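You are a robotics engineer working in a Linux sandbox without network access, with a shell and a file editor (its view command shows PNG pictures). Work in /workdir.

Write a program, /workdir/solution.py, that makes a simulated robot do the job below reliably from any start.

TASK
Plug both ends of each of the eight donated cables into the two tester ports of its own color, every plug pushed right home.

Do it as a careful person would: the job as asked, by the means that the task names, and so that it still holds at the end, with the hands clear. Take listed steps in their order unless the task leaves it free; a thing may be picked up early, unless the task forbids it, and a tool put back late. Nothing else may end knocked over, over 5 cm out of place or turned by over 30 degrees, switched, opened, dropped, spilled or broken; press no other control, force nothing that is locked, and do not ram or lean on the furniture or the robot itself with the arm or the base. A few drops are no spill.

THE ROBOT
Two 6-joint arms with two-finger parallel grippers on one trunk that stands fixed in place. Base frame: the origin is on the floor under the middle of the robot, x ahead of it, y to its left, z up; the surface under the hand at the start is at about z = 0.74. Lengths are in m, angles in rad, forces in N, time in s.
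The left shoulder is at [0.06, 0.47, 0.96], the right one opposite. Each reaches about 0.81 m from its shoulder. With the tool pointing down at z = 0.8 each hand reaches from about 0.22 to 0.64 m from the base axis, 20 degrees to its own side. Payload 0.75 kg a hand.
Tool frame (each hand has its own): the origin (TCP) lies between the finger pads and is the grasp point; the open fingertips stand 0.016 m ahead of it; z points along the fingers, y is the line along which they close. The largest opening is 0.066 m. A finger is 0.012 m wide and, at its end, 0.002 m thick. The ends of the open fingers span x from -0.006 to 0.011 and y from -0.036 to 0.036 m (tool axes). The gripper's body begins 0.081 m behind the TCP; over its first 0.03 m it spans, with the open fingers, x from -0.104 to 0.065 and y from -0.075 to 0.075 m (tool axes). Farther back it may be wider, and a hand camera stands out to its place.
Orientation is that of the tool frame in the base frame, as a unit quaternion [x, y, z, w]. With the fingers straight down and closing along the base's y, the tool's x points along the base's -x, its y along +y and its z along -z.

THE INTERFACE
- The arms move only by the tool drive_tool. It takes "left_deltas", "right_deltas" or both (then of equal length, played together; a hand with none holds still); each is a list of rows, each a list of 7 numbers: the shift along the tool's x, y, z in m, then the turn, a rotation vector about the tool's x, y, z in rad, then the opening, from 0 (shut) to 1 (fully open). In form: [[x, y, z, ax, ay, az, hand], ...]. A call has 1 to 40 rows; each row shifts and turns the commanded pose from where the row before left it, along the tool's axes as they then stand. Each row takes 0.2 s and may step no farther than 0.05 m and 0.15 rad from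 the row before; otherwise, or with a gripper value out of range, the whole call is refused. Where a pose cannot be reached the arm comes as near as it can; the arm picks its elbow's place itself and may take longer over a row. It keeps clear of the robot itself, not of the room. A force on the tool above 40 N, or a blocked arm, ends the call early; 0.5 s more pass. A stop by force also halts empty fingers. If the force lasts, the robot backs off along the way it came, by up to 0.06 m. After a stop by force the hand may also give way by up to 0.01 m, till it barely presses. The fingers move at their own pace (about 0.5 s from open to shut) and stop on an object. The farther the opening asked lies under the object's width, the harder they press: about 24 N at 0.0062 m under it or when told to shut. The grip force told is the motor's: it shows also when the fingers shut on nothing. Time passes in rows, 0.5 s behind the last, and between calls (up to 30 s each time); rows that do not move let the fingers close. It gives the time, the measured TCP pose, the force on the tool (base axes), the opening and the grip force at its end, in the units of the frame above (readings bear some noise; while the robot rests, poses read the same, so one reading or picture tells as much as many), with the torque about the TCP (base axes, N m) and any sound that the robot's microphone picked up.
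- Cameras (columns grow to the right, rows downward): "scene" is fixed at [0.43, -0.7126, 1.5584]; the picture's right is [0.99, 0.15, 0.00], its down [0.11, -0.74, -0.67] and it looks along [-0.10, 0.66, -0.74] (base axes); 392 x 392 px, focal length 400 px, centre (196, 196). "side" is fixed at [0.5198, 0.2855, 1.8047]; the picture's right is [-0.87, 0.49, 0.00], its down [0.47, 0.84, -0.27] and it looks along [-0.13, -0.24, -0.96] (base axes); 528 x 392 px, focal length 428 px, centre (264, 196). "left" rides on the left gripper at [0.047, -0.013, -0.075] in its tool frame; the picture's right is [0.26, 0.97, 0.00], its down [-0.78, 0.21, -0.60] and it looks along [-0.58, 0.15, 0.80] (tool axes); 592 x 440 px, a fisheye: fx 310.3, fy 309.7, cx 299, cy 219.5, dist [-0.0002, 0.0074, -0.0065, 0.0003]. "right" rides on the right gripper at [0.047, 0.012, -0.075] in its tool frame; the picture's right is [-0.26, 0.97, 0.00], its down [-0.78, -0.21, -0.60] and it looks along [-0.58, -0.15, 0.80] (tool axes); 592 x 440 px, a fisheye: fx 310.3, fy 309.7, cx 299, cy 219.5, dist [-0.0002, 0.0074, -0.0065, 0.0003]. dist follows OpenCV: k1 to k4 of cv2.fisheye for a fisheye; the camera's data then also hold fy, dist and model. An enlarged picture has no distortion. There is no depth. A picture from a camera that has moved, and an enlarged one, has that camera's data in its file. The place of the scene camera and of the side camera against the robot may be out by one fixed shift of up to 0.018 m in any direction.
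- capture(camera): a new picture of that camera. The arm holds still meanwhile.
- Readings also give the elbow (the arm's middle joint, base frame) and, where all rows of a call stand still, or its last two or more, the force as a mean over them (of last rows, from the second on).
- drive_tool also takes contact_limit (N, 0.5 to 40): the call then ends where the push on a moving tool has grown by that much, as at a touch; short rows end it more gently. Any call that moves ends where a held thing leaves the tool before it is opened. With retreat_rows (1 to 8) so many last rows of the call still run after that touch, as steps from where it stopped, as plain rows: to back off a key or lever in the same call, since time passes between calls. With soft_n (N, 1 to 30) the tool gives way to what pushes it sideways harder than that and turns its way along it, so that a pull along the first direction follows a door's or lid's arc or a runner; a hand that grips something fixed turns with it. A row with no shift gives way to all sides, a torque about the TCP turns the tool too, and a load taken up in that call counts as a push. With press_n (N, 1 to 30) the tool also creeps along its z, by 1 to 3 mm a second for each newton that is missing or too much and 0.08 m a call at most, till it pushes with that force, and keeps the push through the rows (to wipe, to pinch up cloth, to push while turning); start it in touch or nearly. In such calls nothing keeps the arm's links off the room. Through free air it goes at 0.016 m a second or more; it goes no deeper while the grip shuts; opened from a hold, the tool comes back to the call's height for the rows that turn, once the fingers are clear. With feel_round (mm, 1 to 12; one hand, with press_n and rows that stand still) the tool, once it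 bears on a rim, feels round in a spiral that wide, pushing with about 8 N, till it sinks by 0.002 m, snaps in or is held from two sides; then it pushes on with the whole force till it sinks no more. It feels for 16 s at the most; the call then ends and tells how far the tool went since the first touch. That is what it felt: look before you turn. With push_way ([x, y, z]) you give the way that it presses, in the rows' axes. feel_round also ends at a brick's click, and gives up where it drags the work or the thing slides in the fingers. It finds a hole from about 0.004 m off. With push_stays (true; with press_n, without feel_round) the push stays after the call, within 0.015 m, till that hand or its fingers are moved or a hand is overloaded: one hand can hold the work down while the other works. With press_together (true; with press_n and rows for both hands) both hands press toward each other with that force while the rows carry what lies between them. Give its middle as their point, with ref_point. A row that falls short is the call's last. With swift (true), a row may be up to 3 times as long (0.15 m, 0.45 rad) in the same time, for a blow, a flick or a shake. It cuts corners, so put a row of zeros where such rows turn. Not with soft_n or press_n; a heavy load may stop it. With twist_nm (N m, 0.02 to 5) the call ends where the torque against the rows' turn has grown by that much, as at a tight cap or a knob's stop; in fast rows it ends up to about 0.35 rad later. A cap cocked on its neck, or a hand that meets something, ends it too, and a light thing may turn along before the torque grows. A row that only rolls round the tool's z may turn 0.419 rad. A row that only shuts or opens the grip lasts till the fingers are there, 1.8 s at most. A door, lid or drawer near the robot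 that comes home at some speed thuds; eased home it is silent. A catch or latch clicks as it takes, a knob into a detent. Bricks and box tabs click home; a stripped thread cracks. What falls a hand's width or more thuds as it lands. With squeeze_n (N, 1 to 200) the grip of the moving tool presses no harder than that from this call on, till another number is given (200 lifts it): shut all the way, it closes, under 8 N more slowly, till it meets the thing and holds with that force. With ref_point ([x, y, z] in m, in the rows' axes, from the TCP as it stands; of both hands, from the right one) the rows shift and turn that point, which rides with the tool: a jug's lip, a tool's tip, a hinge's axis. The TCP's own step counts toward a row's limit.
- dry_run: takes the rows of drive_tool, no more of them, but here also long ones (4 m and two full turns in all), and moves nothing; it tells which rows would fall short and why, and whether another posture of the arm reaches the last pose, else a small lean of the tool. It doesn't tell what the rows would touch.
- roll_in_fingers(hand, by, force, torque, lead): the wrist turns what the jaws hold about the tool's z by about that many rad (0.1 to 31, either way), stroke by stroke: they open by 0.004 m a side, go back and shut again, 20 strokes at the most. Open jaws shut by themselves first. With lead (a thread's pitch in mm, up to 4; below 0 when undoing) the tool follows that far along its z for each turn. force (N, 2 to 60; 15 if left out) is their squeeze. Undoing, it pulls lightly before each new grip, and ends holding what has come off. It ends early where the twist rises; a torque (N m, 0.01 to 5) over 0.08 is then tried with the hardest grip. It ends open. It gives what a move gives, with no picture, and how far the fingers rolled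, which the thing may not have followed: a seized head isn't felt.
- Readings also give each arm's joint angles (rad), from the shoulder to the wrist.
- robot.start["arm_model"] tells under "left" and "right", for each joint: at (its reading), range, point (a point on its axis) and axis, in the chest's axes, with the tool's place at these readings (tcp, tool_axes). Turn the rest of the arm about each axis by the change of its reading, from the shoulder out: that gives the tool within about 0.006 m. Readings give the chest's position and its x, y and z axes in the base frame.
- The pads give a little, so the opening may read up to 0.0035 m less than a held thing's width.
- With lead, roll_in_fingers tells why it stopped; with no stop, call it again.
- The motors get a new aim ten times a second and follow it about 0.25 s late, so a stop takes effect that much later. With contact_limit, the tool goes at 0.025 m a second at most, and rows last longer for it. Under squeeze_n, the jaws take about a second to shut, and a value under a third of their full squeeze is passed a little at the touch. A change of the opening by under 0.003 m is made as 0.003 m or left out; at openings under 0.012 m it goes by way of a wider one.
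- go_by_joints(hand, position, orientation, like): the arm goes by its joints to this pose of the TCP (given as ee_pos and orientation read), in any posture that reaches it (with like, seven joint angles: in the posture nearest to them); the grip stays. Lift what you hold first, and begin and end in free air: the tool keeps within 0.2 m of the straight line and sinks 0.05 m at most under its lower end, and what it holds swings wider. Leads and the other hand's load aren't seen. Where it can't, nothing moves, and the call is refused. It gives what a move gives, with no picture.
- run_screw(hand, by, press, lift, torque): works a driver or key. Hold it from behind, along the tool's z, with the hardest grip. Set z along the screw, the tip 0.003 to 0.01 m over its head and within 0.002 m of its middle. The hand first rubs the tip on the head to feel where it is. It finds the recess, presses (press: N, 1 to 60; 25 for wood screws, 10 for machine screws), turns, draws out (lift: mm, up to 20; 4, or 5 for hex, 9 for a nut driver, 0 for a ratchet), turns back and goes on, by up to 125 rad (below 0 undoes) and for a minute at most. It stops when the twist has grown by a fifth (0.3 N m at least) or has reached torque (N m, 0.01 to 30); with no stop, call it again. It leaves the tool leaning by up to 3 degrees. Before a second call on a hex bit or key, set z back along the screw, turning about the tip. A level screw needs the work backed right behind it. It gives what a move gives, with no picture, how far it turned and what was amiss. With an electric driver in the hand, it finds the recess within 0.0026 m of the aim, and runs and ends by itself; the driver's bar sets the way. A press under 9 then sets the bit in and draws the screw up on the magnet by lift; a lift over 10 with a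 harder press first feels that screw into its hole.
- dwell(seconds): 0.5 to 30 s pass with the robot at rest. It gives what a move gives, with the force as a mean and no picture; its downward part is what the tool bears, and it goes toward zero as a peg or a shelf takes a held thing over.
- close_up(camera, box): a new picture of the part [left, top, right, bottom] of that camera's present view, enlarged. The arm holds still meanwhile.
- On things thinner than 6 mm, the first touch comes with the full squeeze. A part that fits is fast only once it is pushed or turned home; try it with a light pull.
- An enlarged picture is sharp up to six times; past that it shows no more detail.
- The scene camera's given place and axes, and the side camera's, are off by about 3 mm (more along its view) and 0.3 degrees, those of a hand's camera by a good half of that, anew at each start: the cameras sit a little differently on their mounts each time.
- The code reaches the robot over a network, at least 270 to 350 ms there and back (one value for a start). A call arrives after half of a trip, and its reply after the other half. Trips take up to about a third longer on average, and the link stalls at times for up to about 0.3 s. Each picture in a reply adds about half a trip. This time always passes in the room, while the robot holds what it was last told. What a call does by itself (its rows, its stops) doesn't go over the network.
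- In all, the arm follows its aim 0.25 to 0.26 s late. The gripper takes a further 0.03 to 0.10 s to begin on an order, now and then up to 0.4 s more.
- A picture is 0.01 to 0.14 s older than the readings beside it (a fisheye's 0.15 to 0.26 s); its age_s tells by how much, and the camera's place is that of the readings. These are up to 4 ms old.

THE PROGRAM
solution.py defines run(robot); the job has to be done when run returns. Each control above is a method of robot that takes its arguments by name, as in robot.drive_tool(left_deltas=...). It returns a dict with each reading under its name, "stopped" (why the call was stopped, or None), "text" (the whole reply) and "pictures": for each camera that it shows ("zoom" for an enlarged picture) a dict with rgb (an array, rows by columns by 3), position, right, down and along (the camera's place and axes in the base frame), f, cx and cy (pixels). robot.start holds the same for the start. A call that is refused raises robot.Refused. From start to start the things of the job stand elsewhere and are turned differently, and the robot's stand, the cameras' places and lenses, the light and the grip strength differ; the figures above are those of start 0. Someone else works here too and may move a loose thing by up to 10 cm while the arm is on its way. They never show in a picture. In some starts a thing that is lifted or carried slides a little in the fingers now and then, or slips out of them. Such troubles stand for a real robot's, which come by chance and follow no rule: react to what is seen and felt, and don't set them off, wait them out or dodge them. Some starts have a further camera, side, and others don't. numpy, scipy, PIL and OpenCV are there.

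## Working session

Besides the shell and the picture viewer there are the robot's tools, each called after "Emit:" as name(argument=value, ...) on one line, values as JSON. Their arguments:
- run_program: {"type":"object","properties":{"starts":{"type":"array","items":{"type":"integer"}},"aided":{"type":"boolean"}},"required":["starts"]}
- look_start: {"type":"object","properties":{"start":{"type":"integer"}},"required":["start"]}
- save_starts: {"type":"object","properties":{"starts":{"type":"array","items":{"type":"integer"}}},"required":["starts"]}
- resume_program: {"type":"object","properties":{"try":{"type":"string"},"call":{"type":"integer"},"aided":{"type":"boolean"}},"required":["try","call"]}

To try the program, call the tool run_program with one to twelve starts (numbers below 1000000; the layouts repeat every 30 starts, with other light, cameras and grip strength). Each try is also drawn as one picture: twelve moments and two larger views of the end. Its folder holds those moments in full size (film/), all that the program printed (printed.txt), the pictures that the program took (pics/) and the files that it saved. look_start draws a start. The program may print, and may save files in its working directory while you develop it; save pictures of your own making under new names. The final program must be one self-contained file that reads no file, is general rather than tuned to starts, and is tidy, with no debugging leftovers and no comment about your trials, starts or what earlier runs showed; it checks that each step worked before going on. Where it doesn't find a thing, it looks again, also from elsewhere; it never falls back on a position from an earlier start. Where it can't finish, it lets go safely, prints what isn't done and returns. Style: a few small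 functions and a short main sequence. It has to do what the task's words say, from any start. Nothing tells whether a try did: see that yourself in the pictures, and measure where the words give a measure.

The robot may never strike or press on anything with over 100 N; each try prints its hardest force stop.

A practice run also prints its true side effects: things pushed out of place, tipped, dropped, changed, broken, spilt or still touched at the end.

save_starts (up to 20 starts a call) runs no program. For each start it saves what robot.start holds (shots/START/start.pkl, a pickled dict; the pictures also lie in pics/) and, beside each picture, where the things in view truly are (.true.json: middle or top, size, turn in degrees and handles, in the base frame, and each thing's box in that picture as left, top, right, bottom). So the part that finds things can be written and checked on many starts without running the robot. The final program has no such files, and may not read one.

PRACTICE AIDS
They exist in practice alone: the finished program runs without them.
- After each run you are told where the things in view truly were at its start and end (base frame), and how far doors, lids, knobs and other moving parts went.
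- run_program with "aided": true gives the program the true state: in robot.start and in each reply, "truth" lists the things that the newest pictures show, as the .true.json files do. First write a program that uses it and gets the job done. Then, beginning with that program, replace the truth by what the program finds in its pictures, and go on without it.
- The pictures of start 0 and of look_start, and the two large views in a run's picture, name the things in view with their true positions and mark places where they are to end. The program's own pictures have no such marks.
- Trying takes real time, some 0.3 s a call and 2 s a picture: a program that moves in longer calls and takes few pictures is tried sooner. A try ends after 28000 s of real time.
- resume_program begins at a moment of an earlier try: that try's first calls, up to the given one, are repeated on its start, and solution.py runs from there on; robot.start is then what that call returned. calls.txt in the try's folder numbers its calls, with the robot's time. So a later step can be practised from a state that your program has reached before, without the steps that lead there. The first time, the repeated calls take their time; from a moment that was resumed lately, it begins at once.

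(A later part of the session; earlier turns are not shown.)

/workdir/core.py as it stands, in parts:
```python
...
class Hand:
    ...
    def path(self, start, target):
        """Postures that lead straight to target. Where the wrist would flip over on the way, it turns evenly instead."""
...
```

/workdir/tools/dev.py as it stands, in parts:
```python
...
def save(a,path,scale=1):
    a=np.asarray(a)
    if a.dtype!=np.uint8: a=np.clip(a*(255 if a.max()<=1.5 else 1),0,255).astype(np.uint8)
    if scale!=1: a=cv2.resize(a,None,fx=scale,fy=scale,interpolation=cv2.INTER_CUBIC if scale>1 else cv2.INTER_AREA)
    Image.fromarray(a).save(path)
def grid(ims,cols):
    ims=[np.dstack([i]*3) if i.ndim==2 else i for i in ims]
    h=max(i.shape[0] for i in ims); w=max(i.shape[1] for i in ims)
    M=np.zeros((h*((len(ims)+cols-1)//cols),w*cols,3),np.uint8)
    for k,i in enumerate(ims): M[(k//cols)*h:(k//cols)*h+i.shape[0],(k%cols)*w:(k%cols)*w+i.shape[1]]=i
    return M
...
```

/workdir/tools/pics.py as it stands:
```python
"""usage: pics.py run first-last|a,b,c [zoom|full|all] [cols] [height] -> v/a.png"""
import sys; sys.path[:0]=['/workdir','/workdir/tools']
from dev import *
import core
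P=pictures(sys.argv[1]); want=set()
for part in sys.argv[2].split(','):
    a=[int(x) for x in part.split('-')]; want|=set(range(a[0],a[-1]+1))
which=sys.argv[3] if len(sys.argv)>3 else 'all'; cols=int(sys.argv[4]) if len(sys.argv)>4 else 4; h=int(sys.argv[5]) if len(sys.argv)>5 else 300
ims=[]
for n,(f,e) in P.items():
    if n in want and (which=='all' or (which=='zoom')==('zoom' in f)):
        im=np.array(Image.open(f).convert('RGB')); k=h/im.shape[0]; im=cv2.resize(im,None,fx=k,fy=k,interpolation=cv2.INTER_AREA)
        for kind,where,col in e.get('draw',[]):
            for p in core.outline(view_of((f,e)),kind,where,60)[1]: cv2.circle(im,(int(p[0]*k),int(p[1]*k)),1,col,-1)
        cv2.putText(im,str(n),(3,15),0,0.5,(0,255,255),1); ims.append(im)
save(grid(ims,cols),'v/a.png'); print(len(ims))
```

Emit:
run_program(starts=[164,194,156,186,129,159,148,128,136,141,102,145])

```text
start 164: the program ran to its end; ended at 1486 s after 931 calls; force stops 0; side effects: none; picture: runs/034_start164/film.png
truly, at the start (base frame, m): red cable middle [0.269, 0.193, 0.743]; red plug middle [0.372, 0.179, 0.745], turned -110.0 degrees; red plug middle [0.35, 0.139, 0.745], turned -110.0 degrees; blue cable middle [0.25, 0.299, 0.743]; blue plug middle [0.344, 0.271, 0.747], turned -119.0 degrees; blue plug middle [0.327, 0.229, 0.747], turned -119.0 degrees; yellow cable middle [0.349, 0.118, 0.743]; yellow plug middle [0.446, 0.153, 0.746], turned -107.0 degrees; yellow plug middle [0.427, 0.112, 0.746], turned -107.0 degrees; green cable middle [0.326, -0.115, 0.745]; green plug middle [0.424, -0.09, 0.746], turned -90.0 degrees; green plug middle [0.423, -0.133, 0.746], turned -86.0 degrees; orange cable middle [0.308, -0.005, 0.743]; orange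 plug middle [0.419, 0.005, 0.747], turned -96.0 degrees; orange plug middle [0.408, -0.039, 0.747], turned -96.0 degrees; white cable middle [0.348, -0.178, 0.744]
truly, at the end (base frame, m): red cable middle [0.385, 0.243, 0.77]; red plug middle [0.48, 0.267, 0.792], turned -90.0 degrees; red plug middle [0.479, 0.223, 0.791], turned -90.0 degrees; blue cable middle [0.388, 0.151, 0.768]; blue plug middle [0.482, 0.178, 0.792], turned -90.0 degrees; blue plug middle [0.482, 0.132, 0.792], turned -89.0 degrees; yellow cable middle [0.406, 0.025, 0.78]; yellow plug middle [0.483, 0.088, 0.792], turned -90.0 degrees; yellow plug middle [0.482, 0.042, 0.792], turned -90.0 degrees; green cable middle [0.385, -0.03, 0.774]; green plug middle [0.48, -0.002, 0.792], turned -90.0 degrees; green plug middle [0.48, -0.048, 0.792], turned -90.0 degrees; orange cable middle [0.389, -0.127, 0.77]; orange plug middle [0.49, -0.092, 0.792], turned -90.0 degrees; orange plug middle [0.491, -0.138, 0.792], turned -90.0 degrees; white cable middle [0.392, -0.195, 0.768]

start 194: the program ran to its end; ended at 2517 s after 1427 calls; force stops 0; side effects: none; picture: runs/034_start194/film.png
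truly, at the start (base frame, m): red cable middle [0.269, 0.193, 0.743]; red plug middle [0.372, 0.179, 0.745], turned -110.0 degrees; red plug middle [0.35, 0.139, 0.745], turned -110.0 degrees; blue cable middle [0.25, 0.299, 0.743]; blue plug middle [0.344, 0.271, 0.747], turned -119.0 degrees; blue plug middle [0.327, 0.229, 0.747], turned -119.0 degrees; yellow cable middle [0.349, 0.118, 0.743]; yellow plug middle [0.446, 0.153, 0.746], turned -107.0 degrees; yellow plug middle [0.427, 0.112, 0.746], turned -107.0 degrees; green cable middle [0.326, -0.115, 0.745]; green plug middle [0.424, -0.09, 0.746], turned -90.0 degrees; green plug middle [0.423, -0.133, 0.746], turned -86.0 degrees; orange cable middle [0.308, -0.005, 0.743]; orange plug middle [0.419, 0.005, 0.747], turned -96.0 degrees; orange plug middle [0.408, -0.039, 0.747], turned -96.0 degrees; white cable middle [0.348, -0.178, 0.744]
truly, at the end (base frame, m): red cable middle [0.385, 0.243, 0.77]; red plug middle [0.48, 0.267, 0.792], turned -90.0 degrees; red plug middle [0.479, 0.222, 0.791], turned -90.0 degrees; blue cable middle [0.388, 0.15, 0.768]; blue plug middle [0.482, 0.178, 0.791], turned -91.0 degrees; blue plug middle [0.482, 0.132, 0.792], turned -90.0 degrees; yellow cable middle [0.397, 0.034, 0.777]; yellow plug middle [0.483, 0.087, 0.792], turned -90.0 degrees; yellow plug middle [0.482, 0.043, 0.792], turned -90.0 degrees; green cable middle [0.386, -0.031, 0.773]; green plug middle [0.48, -0.003, 0.792], turned -90.0 degrees; green plug middle [0.48, -0.048, 0.792], turned -90.0 degrees; orange cable middle [0.39, -0.127, 0.768]; orange plug middle [0.49, -0.092, 0.792], turned -91.0 degrees; orange plug middle [0.491, -0.138, 0.792], turned -90.0 degrees; white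 cable middle [0.395, -0.246, 0.778]

start 156: the program ran to its end; ended at 1700 s after 1009 calls; force stops 0; side effects: none; picture: runs/034_start156/film.png
truly, at the start (base frame, m): red cable middle [0.329, 0.136, 0.744]; red plug middle [0.423, 0.173, 0.745], turned -74.0 degrees; red plug middle [0.428, 0.128, 0.745], turned -74.0 degrees; blue cable middle [0.25, 0.178, 0.743]; blue plug middle [0.345, 0.201, 0.747], turned -90.0 degrees; blue plug middle [0.352, 0.156, 0.747], turned -90.0 degrees; yellow cable middle [0.314, 0.061, 0.743]; yellow plug middle [0.413, 0.083, 0.746], turned -90.0 degrees; yellow plug middle [0.408, 0.038, 0.746], turned -90.0 degrees; green cable middle [0.343, -0.157, 0.744]; green plug middle [0.439, -0.134, 0.746], turned -89.0 degrees; green plug middle [0.443, -0.178, 0.746], turned -90.0 degrees; orange cable middle [0.295, -0.012, 0.743]; orange plug middle [0.406, 0.003, 0.747], turned -94.0 degrees; orange plug middle [0.397, -0.042, 0.747], turned -94.0 degrees; white cable middle [0.289, -0.206, 0.743]
truly, at the end (base frame, m): red cable middle [0.386, 0.254, 0.773]; red plug middle [0.48, 0.267, 0.792], turned -90.0 degrees; red plug middle [0.479, 0.222, 0.792], turned -90.0 degrees; blue cable middle [0.387, 0.158, 0.772]; blue plug middle [0.481, 0.178, 0.792], turned -90.0 degrees; blue plug middle [0.482, 0.132, 0.792], turned -90.0 degrees; yellow cable middle [0.388, 0.063, 0.775]; yellow plug middle [0.482, 0.088, 0.792], turned -90.0 degrees; yellow plug middle [0.483, 0.043, 0.792], turned -90.0 degrees; green cable middle [0.386, -0.03, 0.771]; green plug middle [0.48, -0.003, 0.792], turned -90.0 degrees; green plug middle [0.48, -0.048, 0.792], turned -90.0 degrees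; orange cable middle [0.39, -0.127, 0.768]; orange plug middle [0.49, -0.093, 0.792], turned -90.0 degrees; orange plug middle [0.49, -0.138, 0.792], turned -90.0 degrees; white cable middle [0.397, -0.187, 0.771]

start 186: the program ran to its end; ended at 1533 s after 944 calls; force stops 0; side effects: none; picture: runs/034_start186/film.png
truly, at the start (base frame, m): red cable middle [0.329, 0.136, 0.744]; red plug middle [0.423, 0.173, 0.745], turned -74.0 degrees; red plug middle [0.428, 0.128, 0.745], turned -74.0 degrees; blue cable middle [0.25, 0.178, 0.743]; blue plug middle [0.345, 0.201, 0.747], turned -90.0 degrees; blue plug middle [0.351, 0.156, 0.747], turned -90.0 degrees; yellow cable middle [0.314, 0.061, 0.743]; yellow plug middle [0.413, 0.083, 0.746], turned -90.0 degrees; yellow plug middle [0.408, 0.038, 0.746], turned -90.0 degrees; green cable middle [0.344, -0.157, 0.744]; green plug middle [0.439, -0.133, 0.746], turned -89.0 degrees; green plug middle [0.444, -0.178, 0.746], turned -90.0 degrees; orange cable middle [0.295, -0.012, 0.743]; orange plug middle [0.406, 0.003, 0.747], turned -94.0 degrees; orange plug middle [0.397, -0.042, 0.747], turned -94.0 degrees; white cable middle [0.29, -0.206, 0.743]
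truly, at the end (base frame, m): red cable middle [0.386, 0.254, 0.772]; red plug middle [0.48, 0.268, 0.791], turned -90.0 degrees; red plug middle [0.479, 0.222, 0.792], turned -90.0 degrees; blue cable middle [0.389, 0.15, 0.769]; blue plug middle [0.482, 0.177, 0.792], turned -90.0 degrees; blue plug middle [0.482, 0.132, 0.792], turned -90.0 degrees; yellow cable middle [0.388, 0.064, 0.775]; yellow plug middle [0.482, 0.088, 0.792], turned -90.0 degrees; yellow plug middle [0.483, 0.043, 0.792], turned -90.0 degrees; green cable middle [0.386, -0.029, 0.771]; green plug middle [0.48, -0.003, 0.792], turned -90.0 degrees; green plug middle [0.48, -0.048, 0.792], turned -90.0 degrees; orange cable middle [0.391, -0.127, 0.768]; orange plug middle [0.491, -0.092, 0.792], turned -90.0 degrees; orange plug middle [0.491, -0.137, 0.792], turned -90.0 degrees; white cable middle [0.389, -0.196, 0.783]

start 129: the program ran to its end; ended at 1539 s after 942 calls; force stops 0; side effects: none; picture: runs/034_start129/film.png
truly, at the start (base frame, m): red cable middle [0.35, 0.209, 0.743]; red plug middle [0.43, 0.277, 0.745], turned -59.0 degrees; red plug middle [0.433, 0.249, 0.745], turned -51.0 degrees; blue cable middle [0.418, 0.46, 0.743]; blue plug middle [0.511, 0.431, 0.747], turned -121.0 degrees; blue plug middle [0.493, 0.389, 0.747], turned -121.0 degrees; yellow cable middle [0.359, 0.154, 0.752]; yellow plug middle [0.464, 0.16, 0.748], turned 103.0 degrees; yellow plug middle [0.44, 0.146, 0.746], turned 68.0 degrees; green cable middle [0.351, -0.017, 0.745]; green plug middle [0.447, 0.011, 0.746], turned -87.0 degrees; green plug middle [0.448, -0.024, 0.746], turned -82.0 degrees; orange cable middle [0.341, 0.043, 0.745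]; orange plug middle [0.426, 0.109, 0.747], turned -68.0 degrees; orange plug middle [0.451, 0.064, 0.747], turned -69.0 degrees; white cable middle [0.37, -0.077, 0.744]
truly, at the end (base frame, m): red cable middle [0.436, 0.343, 0.769]; red plug middle [0.53, 0.367, 0.792], turned -90.0 degrees; red plug middle [0.529, 0.323, 0.791], turned -90.0 degrees; blue cable middle [0.439, 0.254, 0.769]; blue plug middle [0.532, 0.277, 0.792], turned -90.0 degrees; blue plug middle [0.532, 0.232, 0.792], turned -90.0 degrees; yellow cable middle [0.441, 0.172, 0.785]; yellow plug middle [0.532, 0.187, 0.792], turned 90.0 degrees; yellow plug middle [0.533, 0.142, 0.791], turned 88.0 degrees; green cable middle [0.436, 0.069, 0.77]; green plug middle [0.53, 0.097, 0.792], turned -90.0 degrees; green plug middle [0.53, 0.053, 0.791], turned -90.0 degrees; orange cable middle [0.437, -0.026, 0.775]; orange plug middle [0.541, 0.008, 0.792], turned -91.0 degrees; orange plug middle [0.54, -0.038, 0.792], turned -90.0 degrees; white cable middle [0.441, -0.088, 0.776]

start 159: the program ran to its end; ended at 2327 s after 1377 calls; force stops 0; side effects: none; picture: runs/034_start159/film.png
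truly, at the start (base frame, m): red cable middle [0.35, 0.209, 0.743]; red plug middle [0.43, 0.277, 0.745], turned -59.0 degrees; red plug middle [0.433, 0.249, 0.745], turned -51.0 degrees; blue cable middle [0.418, 0.46, 0.743]; blue plug middle [0.511, 0.431, 0.747], turned -121.0 degrees; blue plug middle [0.493, 0.389, 0.747], turned -121.0 degrees; yellow cable middle [0.359, 0.154, 0.752]; yellow plug middle [0.463, 0.16, 0.748], turned 103.0 degrees; yellow plug middle [0.44, 0.146, 0.746], turned 68.0 degrees; green cable middle [0.351, -0.017, 0.745]; green plug middle [0.447, 0.011, 0.746], turned -87.0 degrees; green plug middle [0.448, -0.024, 0.746], turned -82.0 degrees; orange cable middle [0.341, 0.044, 0.745]; orange plug middle [0.425, 0.109, 0.747], turned -68.0 degrees; orange plug middle [0.451, 0.065, 0.747], turned -69.0 degrees; white cable middle [0.37, -0.077, 0.744]
truly, at the end (base frame, m): red cable middle [0.435, 0.343, 0.77]; red plug middle [0.53, 0.368, 0.792], turned -90.0 degrees; red plug middle [0.529, 0.323, 0.791], turned -90.0 degrees; blue cable middle [0.439, 0.255, 0.768]; blue plug middle [0.532, 0.278, 0.792], turned -90.0 degrees; blue plug middle [0.532, 0.232, 0.792], turned -90.0 degrees; yellow cable middle [0.441, 0.171, 0.787]; yellow plug middle [0.533, 0.188, 0.792], turned 90.0 degrees; yellow plug middle [0.533, 0.143, 0.792], turned 89.0 degrees; green cable middle [0.436, 0.068, 0.771]; green plug middle [0.53, 0.097, 0.792], turned -88.0 degrees; green plug middle [0.53, 0.053, 0.792], turned -90.0 degrees; orange cable middle [0.439, -0.025, 0.771]; orange plug middle [0.541, 0.008, 0.792], turned -91.0 degrees; orange plug middle [0.54, -0.037, 0.792], turned -90.0 degrees; white cable middle [0.444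, -0.146, 0.779]

start 148: the program ran to its end; ended at 1429 s after 908 calls; force stops 0; side effects: none; picture: runs/034_start148/film.png
truly, at the start (base frame, m): red cable middle [0.304, 0.165, 0.743]; red plug middle [0.406, 0.184, 0.745], turned -92.0 degrees; red plug middle [0.397, 0.139, 0.745], turned -92.0 degrees; blue cable middle [0.339, 0.253, 0.743]; blue plug middle [0.436, 0.264, 0.747], turned -97.0 degrees; blue plug middle [0.437, 0.219, 0.747], turned -97.0 degrees; yellow cable middle [0.298, 0.029, 0.743]; yellow plug middle [0.378, 0.091, 0.746], turned -68.0 degrees; yellow plug middle [0.394, 0.048, 0.746], turned -64.0 degrees; green cable middle [0.329, -0.114, 0.743]; green plug middle [0.424, -0.087, 0.746], turned -88.0 degrees; green plug middle [0.431, -0.132, 0.746], turned -88.0 degrees; orange cable middle [0.273, 0.0, 0.745]; orange plug middle [0.383, 0.005, 0.747], turned -98.0 degrees; orange plug middle [0.374, -0.04, 0.747], turned -102.0 degrees; white cable middle [0.357, -0.204, 0.743]
truly, at the end (base frame, m): red cable middle [0.384, 0.242, 0.771]; red plug middle [0.48, 0.267, 0.792], turned -90.0 degrees; red plug middle [0.478, 0.222, 0.792], turned -89.0 degrees; blue cable middle [0.389, 0.153, 0.769]; blue plug middle [0.482, 0.177, 0.792], turned -90.0 degrees; blue plug middle [0.482, 0.132, 0.792], turned -90.0 degrees; yellow cable middle [0.388, 0.064, 0.775]; yellow plug middle [0.483, 0.087, 0.792], turned -90.0 degrees; yellow plug middle [0.482, 0.043, 0.792], turned -90.0 degrees; green cable middle [0.385, -0.023, 0.773]; green plug middle [0.48, -0.003, 0.792], turned -90.0 degrees; green plug middle [0.48, -0.048, 0.792], turned -90.0 degrees; orange cable middle [0.391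, -0.126, 0.768]; orange plug middle [0.491, -0.092, 0.792], turned -90.0 degrees; orange plug middle [0.491, -0.138, 0.792], turned -90.0 degrees; white cable middle [0.388, -0.203, 0.777]

start 128: the program ran to its end; ended at 1468 s after 882 calls; force stops 0; side effects: none; picture: runs/034_start128/film.png
truly, at the start (base frame, m): red cable middle [0.305, 0.165, 0.743]; red plug middle [0.408, 0.17, 0.745], turned -100.0 degrees; red plug middle [0.394, 0.127, 0.745], turned -100.0 degrees; blue cable middle [0.263, 0.275, 0.743]; blue plug middle [0.36, 0.28, 0.747], turned -100.0 degrees; blue plug middle [0.358, 0.235, 0.747], turned -100.0 degrees; yellow cable middle [0.306, 0.073, 0.743]; yellow plug middle [0.406, 0.091, 0.746], turned -92.0 degrees; yellow plug middle [0.398, 0.046, 0.746], turned -92.0 degrees; green cable middle [0.335, -0.122, 0.743]; green plug middle [0.427, -0.088, 0.746], turned -83.0 degrees; green plug middle [0.438, -0.132, 0.746], turned -83.0 degrees; orange cable middle [0.318, -0.003, 0.743]; orange plug middle [0.429, 0.007, 0.747], turned -97.0 degrees; orange plug middle [0.418, -0.037, 0.747], turned -97.0 degrees; white cable middle [0.34, -0.228, 0.743]
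truly, at the end (base frame, m): red cable middle [0.385, 0.243, 0.768]; red plug middle [0.48, 0.267, 0.792], turned -90.0 degrees; red plug middle [0.479, 0.222, 0.79], turned -90.0 degrees; blue cable middle [0.388, 0.15, 0.768]; blue plug middle [0.482, 0.177, 0.792], turned -90.0 degrees; blue plug middle [0.481, 0.132, 0.792], turned -89.0 degrees; yellow cable middle [0.388, 0.066, 0.773]; yellow plug middle [0.482, 0.088, 0.792], turned -90.0 degrees; yellow plug middle [0.482, 0.042, 0.792], turned -90.0 degrees; green cable middle [0.385, -0.024, 0.773]; green plug middle [0.48, -0.003, 0.792], turned -90.0 degrees; green plug middle [0.48, -0.048, 0.792], turned -89.0 degrees; orange cable middle [0.39, -0.125, 0.768]; orange plug middle [0.49, -0.092, 0.792], turned -90.0 degrees; orange plug middle [0.491, -0.138, 0.792], turned -90.0 degrees; white cable middle [0.388, -0.203, 0.776]

start 136: the program ran to its end; ended at 1578 s after 990 calls; force stops 0; side effects: none; picture: runs/034_start136/film.png
truly, at the start (base frame, m): red cable middle [0.257, 0.238, 0.743]; red plug middle [0.359, 0.221, 0.745], turned -112.0 degrees; red plug middle [0.336, 0.182, 0.745], turned -112.0 degrees; blue cable middle [0.256, 0.319, 0.743]; blue plug middle [0.354, 0.315, 0.747], turned -105.0 degrees; blue plug middle [0.348, 0.27, 0.747], turned -105.0 degrees; yellow cable middle [0.32, 0.149, 0.743]; yellow plug middle [0.421, 0.142, 0.746], turned -106.0 degrees; yellow plug middle [0.403, 0.101, 0.746], turned -106.0 degrees; green cable middle [0.32, -0.053, 0.743]; green plug middle [0.416, -0.036, 0.746], turned -93.0 degrees; green plug middle [0.42, -0.081, 0.746], turned -93.0 degrees; orange cable middle [0.334, 0.024, 0.743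]; orange plug middle [0.443, 0.047, 0.747], turned -90.0 degrees; orange plug middle [0.437, 0.002, 0.747], turned -90.0 degrees; white cable middle [0.325, -0.167, 0.743]
truly, at the end (base frame, m): red cable middle [0.385, 0.292, 0.77]; red plug middle [0.48, 0.317, 0.792], turned -90.0 degrees; red plug middle [0.478, 0.272, 0.791], turned -89.0 degrees; blue cable middle [0.389, 0.201, 0.768]; blue plug middle [0.482, 0.227, 0.792], turned -90.0 degrees; blue plug middle [0.482, 0.182, 0.792], turned -90.0 degrees; yellow cable middle [0.388, 0.114, 0.775]; yellow plug middle [0.483, 0.137, 0.792], turned -90.0 degrees; yellow plug middle [0.483, 0.093, 0.792], turned -90.0 degrees; green cable middle [0.386, 0.025, 0.77]; green plug middle [0.48, 0.047, 0.792], turned -90.0 degrees; green plug middle [0.48, 0.001, 0.792], turned -86.0 degrees; orange cable middle [0.39, -0.074, 0.78]; orange plug middle [0.491, -0.087, 0.792], turned -90.0 degrees; orange plug middle [0.49, -0.043, 0.792], turned -93.0 degrees; white cable middle [0.389, -0.153, 0.774]

start 141: the program ran to its end; ended at 1503 s after 921 calls; force stops 0; side effects: none; picture: runs/034_start141/film.png
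truly, at the start (base frame, m): red cable middle [0.358, 0.288, 0.743]; red plug middle [0.46, 0.269, 0.745], turned -112.0 degrees; red plug middle [0.436, 0.23, 0.745], turned -112.0 degrees; blue cable middle [0.362, 0.396, 0.743]; blue plug middle [0.46, 0.4, 0.747], turned -101.0 degrees; blue plug middle [0.458, 0.355, 0.747], turned -101.0 degrees; yellow cable middle [0.385, 0.179, 0.743]; yellow plug middle [0.486, 0.191, 0.746], turned -92.0 degrees; yellow plug middle [0.477, 0.16, 0.746], turned -89.0 degrees; green cable middle [0.372, -0.016, 0.743]; green plug middle [0.466, 0.011, 0.746], turned -88.0 degrees; green plug middle [0.474, -0.034, 0.746], turned -88.0 degrees; orange cable middle [0.355, 0.117, 0.743]; orange plug middle [0.462, 0.097, 0.747], turned -113.0 degrees; orange plug middle [0.446, 0.062, 0.747], turned -110.0 degrees; white cable middle [0.374, -0.132, 0.743]
truly, at the end (base frame, m): red cable middle [0.435, 0.342, 0.771]; red plug middle [0.53, 0.368, 0.792], turned -90.0 degrees; red plug middle [0.529, 0.323, 0.792], turned -90.0 degrees; blue cable middle [0.437, 0.259, 0.773]; blue plug middle [0.532, 0.278, 0.792], turned -90.0 degrees; blue plug middle [0.532, 0.233, 0.792], turned -90.0 degrees; yellow cable middle [0.438, 0.163, 0.775]; yellow plug middle [0.532, 0.188, 0.792], turned -90.0 degrees; yellow plug middle [0.533, 0.143, 0.792], turned -89.0 degrees; green cable middle [0.435, 0.078, 0.773]; green plug middle [0.53, 0.098, 0.792], turned -90.0 degrees; green plug middle [0.53, 0.053, 0.792], turned -90.0 degrees; orange cable middle [0.438, -0.027, 0.772]; orange plug middle [0.54, 0.008, 0.792], turned -91.0 degrees; orange plug middle [0.54, -0.037, 0.792], turned -90.0 degrees; white cable middle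 [0.439, -0.102, 0.775]

start 102: the program ran to its end; ended at 1730 s after 1036 calls; force stops 2, the hardest at 42 N; side effects: none; picture: runs/034_start102/film.png
truly, at the start (base frame, m): red cable middle [0.3, 0.134, 0.744]; red plug middle [0.363, 0.21, 0.745], turned -56.0 degrees; red plug middle [0.385, 0.184, 0.745], turned -49.0 degrees; blue cable middle [0.326, 0.382, 0.743]; blue plug middle [0.421, 0.356, 0.747], turned -119.0 degrees; blue plug middle [0.404, 0.313, 0.747], turned -119.0 degrees; yellow cable middle [0.322, 0.125, 0.746]; yellow plug middle [0.421, 0.14, 0.747], turned -90.0 degrees; yellow plug middle [0.417, 0.096, 0.746], turned -96.0 degrees; green cable middle [0.322, -0.082, 0.743]; green plug middle [0.408, -0.051, 0.746], turned -73.0 degrees; green plug middle [0.427, -0.092, 0.746], turned -73.0 degrees; orange cable middle [0.328, 0.03, 0.743]; orange plug middle [0.439, 0.045, 0.747], turned -93.0 degrees; orange plug middle [0.43, 0.001, 0.747], turned -93.0 degrees; white cable middle [0.254, -0.129, 0.744]
truly, at the end (base frame, m): red cable middle [0.399, 0.257, 0.769]; red plug middle [0.48, 0.317, 0.791], turned -88.0 degrees; red plug middle [0.479, 0.272, 0.792], turned -89.0 degrees; blue cable middle [0.386, 0.213, 0.779]; blue plug middle [0.482, 0.228, 0.792], turned -90.0 degrees; blue plug middle [0.482, 0.183, 0.792], turned -90.0 degrees; yellow cable middle [0.409, 0.155, 0.773]; yellow plug middle [0.483, 0.138, 0.792], turned -89.0 degrees; yellow plug middle [0.482, 0.093, 0.792], turned -90.0 degrees; green cable middle [0.388, 0.043, 0.773]; green plug middle [0.48, 0.048, 0.792], turned -90.0 degrees; green plug middle [0.48, 0.003, 0.792], turned -90.0 degrees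; orange cable middle [0.389, -0.077, 0.768]; orange plug middle [0.489, -0.042, 0.792], turned -90.0 degrees; orange plug middle [0.49, -0.087, 0.792], turned -90.0 degrees; white cable middle [0.389, -0.153, 0.775]

start 145: the program ran to its end; ended at 1610 s after 970 calls; force stops 0; side effects: none; picture: runs/034_start145/film.png
truly, at the start (base frame, m): red cable middle [0.305, 0.218, 0.743]; red plug middle [0.408, 0.23, 0.745], turned -95.0 degrees; red plug middle [0.397, 0.186, 0.745], turned -95.0 degrees; blue cable middle [0.333, 0.323, 0.743]; blue plug middle [0.425, 0.355, 0.747], turned -85.0 degrees; blue plug middle [0.436, 0.31, 0.747], turned -85.0 degrees; yellow cable middle [0.352, 0.108, 0.743]; yellow plug middle [0.446, 0.146, 0.746], turned -81.0 degrees; yellow plug middle [0.448, 0.1, 0.746], turned -81.0 degrees; green cable middle [0.308, -0.056, 0.743]; green plug middle [0.404, -0.039, 0.746], turned -94.0 degrees; green plug middle [0.407, -0.085, 0.746], turned -94.0 degrees; orange cable middle [0.319, 0.045, 0.743]; orange plug middle [0.43, 0.057, 0.747], turned -95.0 degrees; orange plug middle [0.42, 0.012, 0.747], turned -95.0 degrees; white cable middle [0.283, -0.16, 0.743]
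truly, at the end (base frame, m): red cable middle [0.385, 0.292, 0.771]; red plug middle [0.479, 0.317, 0.792], turned -90.0 degrees; red plug middle [0.479, 0.272, 0.792], turned -90.0 degrees; blue cable middle [0.388, 0.205, 0.768]; blue plug middle [0.482, 0.228, 0.792], turned -91.0 degrees; blue plug middle [0.482, 0.182, 0.792], turned -89.0 degrees; yellow cable middle [0.388, 0.113, 0.774]; yellow plug middle [0.483, 0.138, 0.792], turned -90.0 degrees; yellow plug middle [0.482, 0.092, 0.792], turned -89.0 degrees; green cable middle [0.385, 0.027, 0.772]; green plug middle [0.48, 0.047, 0.792], turned -90.0 degrees; green plug middle [0.48, 0.002, 0.792], turned -89.0 degrees; orange cable middle [0.39, -0.075, 0.769]; orange plug middle [0.49, -0.043, 0.792], turned -90.0 degrees; orange plug middle [0.491, -0.088, 0.792], turned -90.0 degrees; white cable middle [0.389, -0.152, 0.775]
```

```bash
cd /workdir && python3 tools/sum.py 034 | cut -c1-400
```

```text
tart102 real 1993 ['cpu 73'] {'clear': 6, 'moves': 13, 'insert': 16, 'snap': 15, 'spread': 3, 'press': 1, 'wait': 1} OK
      
tart128 real 1709 ['cpu 56'] {'clear': 5, 'moves': 8, 'insert': 16, 'snap': 16, 'spread': 2} OK
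      
tart129 real 1826 ['cpu 57'] {'clear': 4, 'moves': 8, 'insert': 16, 'snap': 16, 'spread': 2, 'press': 1} OK
      
tart136 real 1872 ['cpu 57'] {'clear': 5, 'moves': 8, 'insert': 16, 'snap': 16, 'press': 2, 'spread': 1} OK
      
tart141 real 1796 ['cpu 57'] {'clear': 4, 'moves': 8, 'insert': 16, 'snap': 15, 'spread': 3, 'press': 1} OK
      
tart145 real 1881 ['cpu 61'] {'clear': 6, 'moves': 9, 'insert': 17, 'snap': 15, 'spread': 1, 'press': 1} OK
      red@55:the plug has swung in the fingers 
tart148 real 1659 ['cpu 59'] {'clear': 5, 'moves': 8, 'insert': 17, 'snap': 15, 'spread': 2} OK
      pur@449:the plug has swung in the fingers 
tart156 real 1993 ['cpu 66'] {'clear': 5, 'moves': 12, 'insert': 16, 'snap': 16, 'spread': 3, 'press': 1} OK
      
tart159 real 2448 ['cpu 115'] {'clear': 4, 'moves': 8, 'insert': 15, 'snap': 15, 'press': 2, 'spread': 2} NOT DONE white-l
      whi@868:mirage x2; whi@888:the plug can't be found  x2; whi@923:mirage; whi@939:the plug can't be found ; whi@955:mirage; whi@971:the plug can't be found ; whi@1116:mirage x2; whi@1140:the plug can't be found ; whi@1156:mirage x2; whi@1185:the plug can't be found  x3; whi@1263:mirage x3; whi@1300:the plug can't be found  x4
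tart164 real 1777 ['cpu 60'] {'clear': 6, 'moves': 9, 'insert': 16, 'snap': 14, 'wait': 1, 'spread': 1, 'press': 1} OK
      
tart186 real 1782 ['cpu 61'] {'clear': 6, 'moves': 11, 'insert': 16, 'snap': 16, 'spread': 2} OK
      
tart194 real 2532 ['cpu 149'] {'clear': 7, 'moves': 12, 'insert': 15, 'snap': 15, 'wait': 1, 'spread': 2, 'press': 1} NOT DONE white-l
      gre@593:stopped in row 14 (left hand): the; whi@813:mirage x5; whi@856:the plug can't be found  x2; whi@887:mirage; whi@901:the plug can't be found ; whi@915:mirage; whi@929:the plug can't be found ; whi@1107:mirage x7; whi@1179:the plug can't be found  x4; whi@1267:mirage x6; whi@1332:the plug can't be found  x2; whi@1363:mirage x2; whi@1392:the plug can't be found  x2
Counter({'mirage': 33, "the plug can't be found ": 24, 'the plug has swung in the fing': 2, 'stopped in row 14 (left hand):': 1})
```

```bash
cd /workdir && for r in 034_start159 034_start194; do echo == $r; grep -v 'fits\|push\|near\|measure\|at grip\|  port' runs/$r/printed.txt | cut -c1-220 | grep -A45 -m1 'unhook'; done; python3 tools/maps.py 034_start159 690-930 -450 150 4 0.8; cp v/a.png v/b.png;  python3 tools/maps.py 034_start194 690-930 -450 150 4 0.8
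```

```text
== 034_start159
 unhook from green
  inspect USB-C [-115.7 -101.7    4.5    5.7    1.8  -70.1] share 0.85
  to [-215. -420.    0.] right tilt -10 skew 0
  width 12.8 of 14.0 along -2.0 gaps [12. 12.]
white t=1162 call 736 real 1442
 survey 2 ora(-214 42 15) whi(-173 -164 -59) whi(-144 -160 7)
 spread
  inspect USB-C [-147.4 -159.2    9.   -14.5   11.6    2. ] share 0.87
  to [-145.  -80.    0.] right tilt 40 skew 0
  width 12.8 of 14.0 along -2.0 gaps [12. 12.]
white t=1188 call 751 real 1466
 survey 2 ora(-214 42 15) whi(-142 -82 7) whi(-177 -140 -67)
  inspect USB-C [-177.5 -138.     5.1    0.     0.   -70.7] share 0.94
  insert Port(colour=5, side=-1) right effort 30 tilt 35 roll 0
  width 12.8 of 14.0 along -2.0 gaps [12. 12.]
white t=1390 call 868 real 1697
 survey 2 ora(-213 42 15) whi(-61 -111 112)
  inspect USB-C [ -63.6 -101.5    5.1   -0.    -0.   -73.8] share 0.23
  MIRAGE
white t=1401 call 875 real 1707
 survey 4 ora(-218 40 15) whi(-35 -171 59)
  inspect USB-C [ -33.  -177.2    5.1    0.     0.   -98.4] share 0.06
  MIRAGE
white t=1427 call 888 real 1726
   missed by 10 889 
 survey 6 ora(-217 40 15)
  SETBACK the plug can't be found 
white t=1460 call 904 real 1746
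 survey 6 ora(-217 40 15)
  SETBACK the plug can't be found 
white t=1495 call 923 real 1770
 survey 4 ora(-216 42 15) whi(-79 -230 7)
  inspect USB-C [ -79.  -230.5    5.1    0.     0.     7.5] share 0.06
  MIRAGE
white t=1523 call 939 real 1792
 survey 6 ora(-217 40 15)
  SETBACK the plug can't be found 
white t=1555 call 955 real 1816
 survey 4 ora(-218 40 15) whi(-47 -170 -15)
  inspect USB-C [ -45.7 -178.8    5.1   -0.     0.    65.5] share 0.41
  MIRAGE
white t=1583 call 971 real 1838
 survey 6 ora(-217 40 15)
  SETBACK the plug can't be found 
orange t=1615 call 987 real 1859
 survey 2 ora(-215 41 15) ora(-206 72 7) whi(-61 -112 112)
== 034_start194
 unhook from green
  inspect USB-C [-91.3 -98.2   6.7  10.9  -1.  -59.1] share 0.86
  to [-215. -420.    0.] right tilt 0 skew 0
  width 12.9 of 14.0 along -2.0 gaps [12. 12.]
white t=1300 call 752 real 1500
 survey 4 ora(-210 27 -7) whi(-145 -157 7) whi(-147 -170 0)
 spread
  inspect USB-C [-140.1 -159.3   15.     1.4   -0.8    7.9] share 0.85
  to [-145.  -80.    0.] right tilt 7 skew 0
  width 12.9 of 14.0 along 1.0 gaps [12. 12.]
white t=1335 call 771 real 1530
 survey 2 ora(-210 28 -7) whi(-161 -131 -67) whi(-143 -83 7)
  inspect USB-C [-162.2 -128.9    5.1    0.    -0.   -67.6] share 0.94
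  insert Port(colour=5, side=-1) right effort 26 tilt 20 roll 0
  width 12.9 of 14.0 along -2.0 gaps [12. 12.]
white t=1403 call 813 real 1601
 survey 2 ora(-210 28 -7) whi(-68 -109 119)
  inspect USB-C [ -72.2 -115.7    6.6  -29.9    2.2  -61.3] share 0.17
  MIRAGE
white t=1416 call 820 real 1612
 survey 2 ora(-209 28 -7) whi(-64 -223 -119)
  inspect USB-C [ -43.9 -227.2    5.1   -0.     0.   -12.5] share 0.24
  MIRAGE
white t=1433 call 827 real 1625
 survey 2 ora(-210 28 -7) whi(-35 -170 59)
  inspect USB-C [ -35.1 -170.1    5.1    0.     0.    60. ] share 0.06
  MIRAGE
white t=1448 call 834 real 1637
 survey 4 ora(-211 27 -7) whi(-35 -140 -52)
  inspect USB-C [ -32.9 -134.4    5.1    0.     0.   105. ] share 0.06
  MIRAGE
white t=1468 call 845 real 1652
 survey 4 ora(-211 27 -7) whi(-63 -179 59)
  inspect USB-C [ -63.2 -178.6    5.1    0.     0.    60. ] share 0.06
  MIRAGE
white t=1488 call 856 real 1669
 survey 6 ora(-211 27 -7)
  SETBACK the plug can't be found 
white t=1516 call 870 real 1687
 survey 6 ora(-211 27 -7)
  SETBACK the plug can't be found 
white t=1548 call 887 real 1710
 survey 4 ora(-211 27 -7) whi(-99 -220 -15)
  inspect USB-C [ -93.2 -223.1    5.1   -0.     0.    19.4] share 0.23
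  MIRAGE
white t=1570 call 901 real 1728
8
14
```

View /workdir/runs/034_start159/film.png

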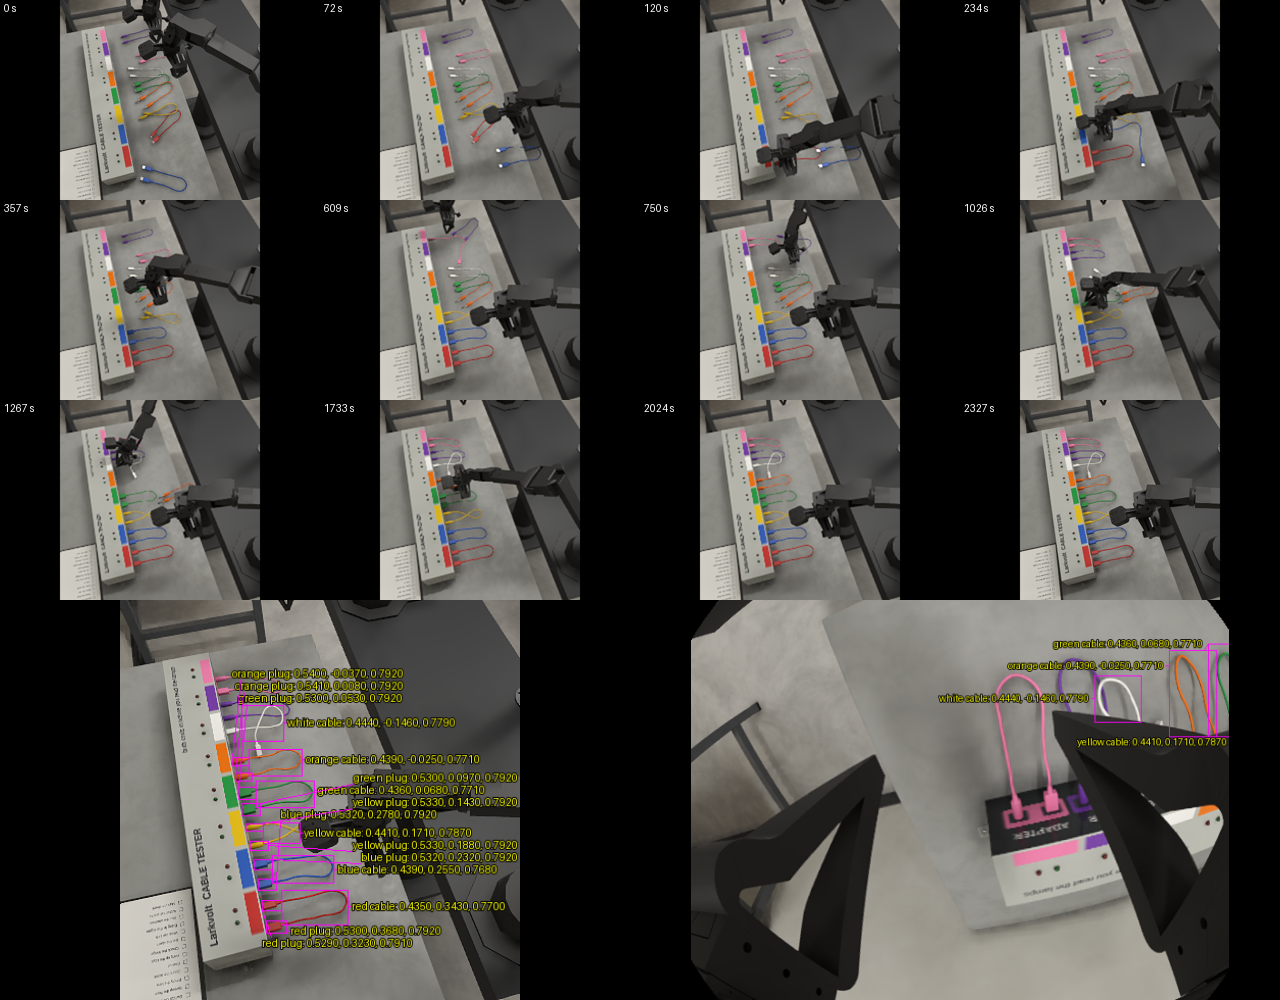

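View /workdir/runs/034_start194/film.png

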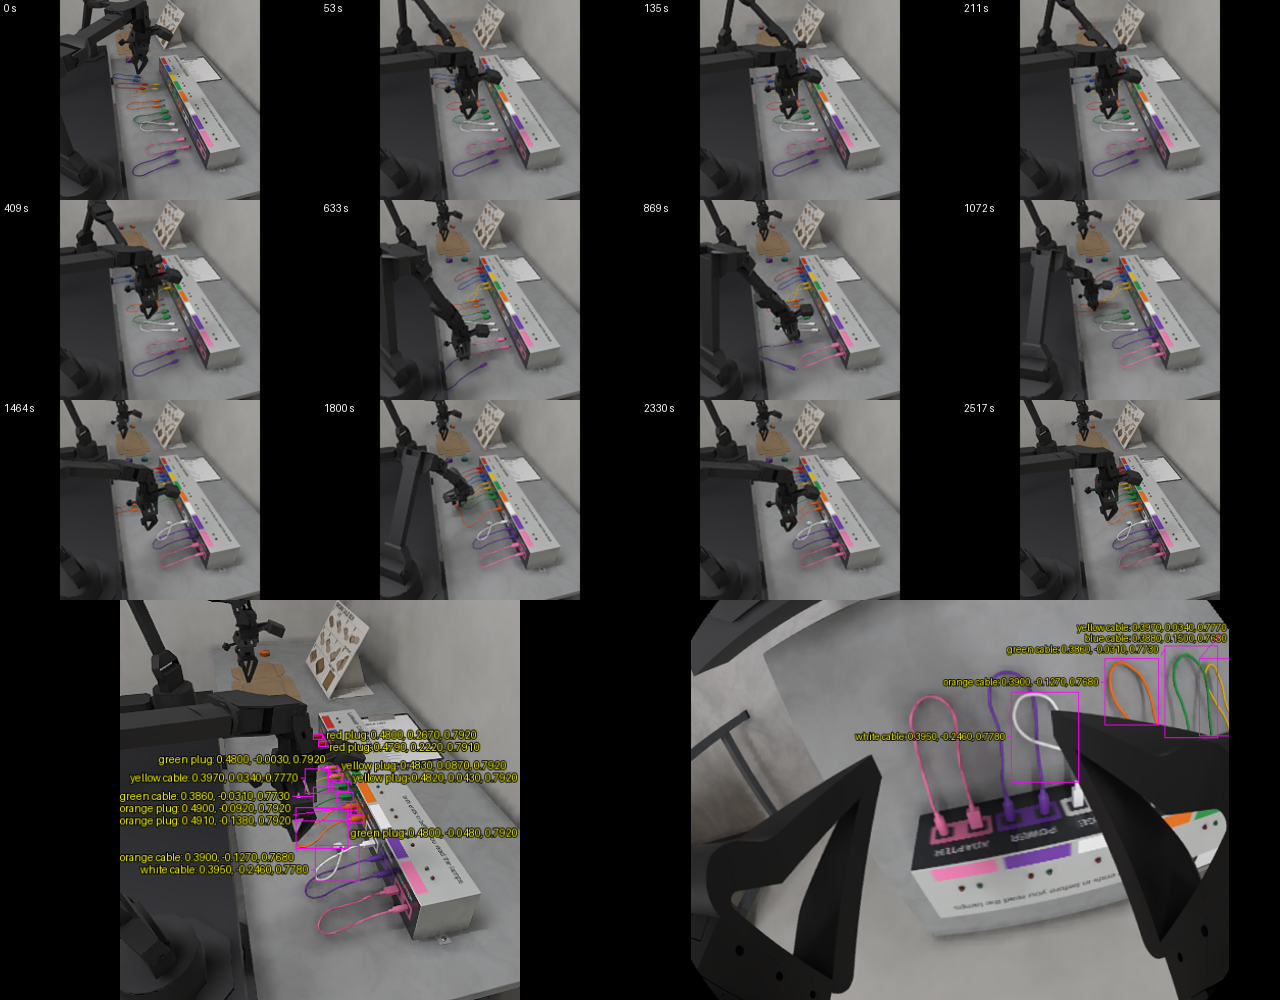

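```bash
cd /workdir && python3 tools/pics.py 034_start159 866-876 all 3 440; cp v/a.png v/c.png; python3 tools/pics.py 034_start194 811-821 all 3 440; cp v/a.png v/d.png; python3 tools/maps.py 034_start159 715-872 -450 150 4 0.8; cp v/a.png v/b.png;  python3 tools/maps.py 034_start194 730-816 -450 150 4 0.8; python3 -c "
import sys; sys.path[:0]=['tools']
from dev import *
save(grid([np.array(Image.open('v/%s.png'%k).convert('RGB')) for k in 'ba'],1),'v/e.png')"
```

```text
4
4
4
4
```

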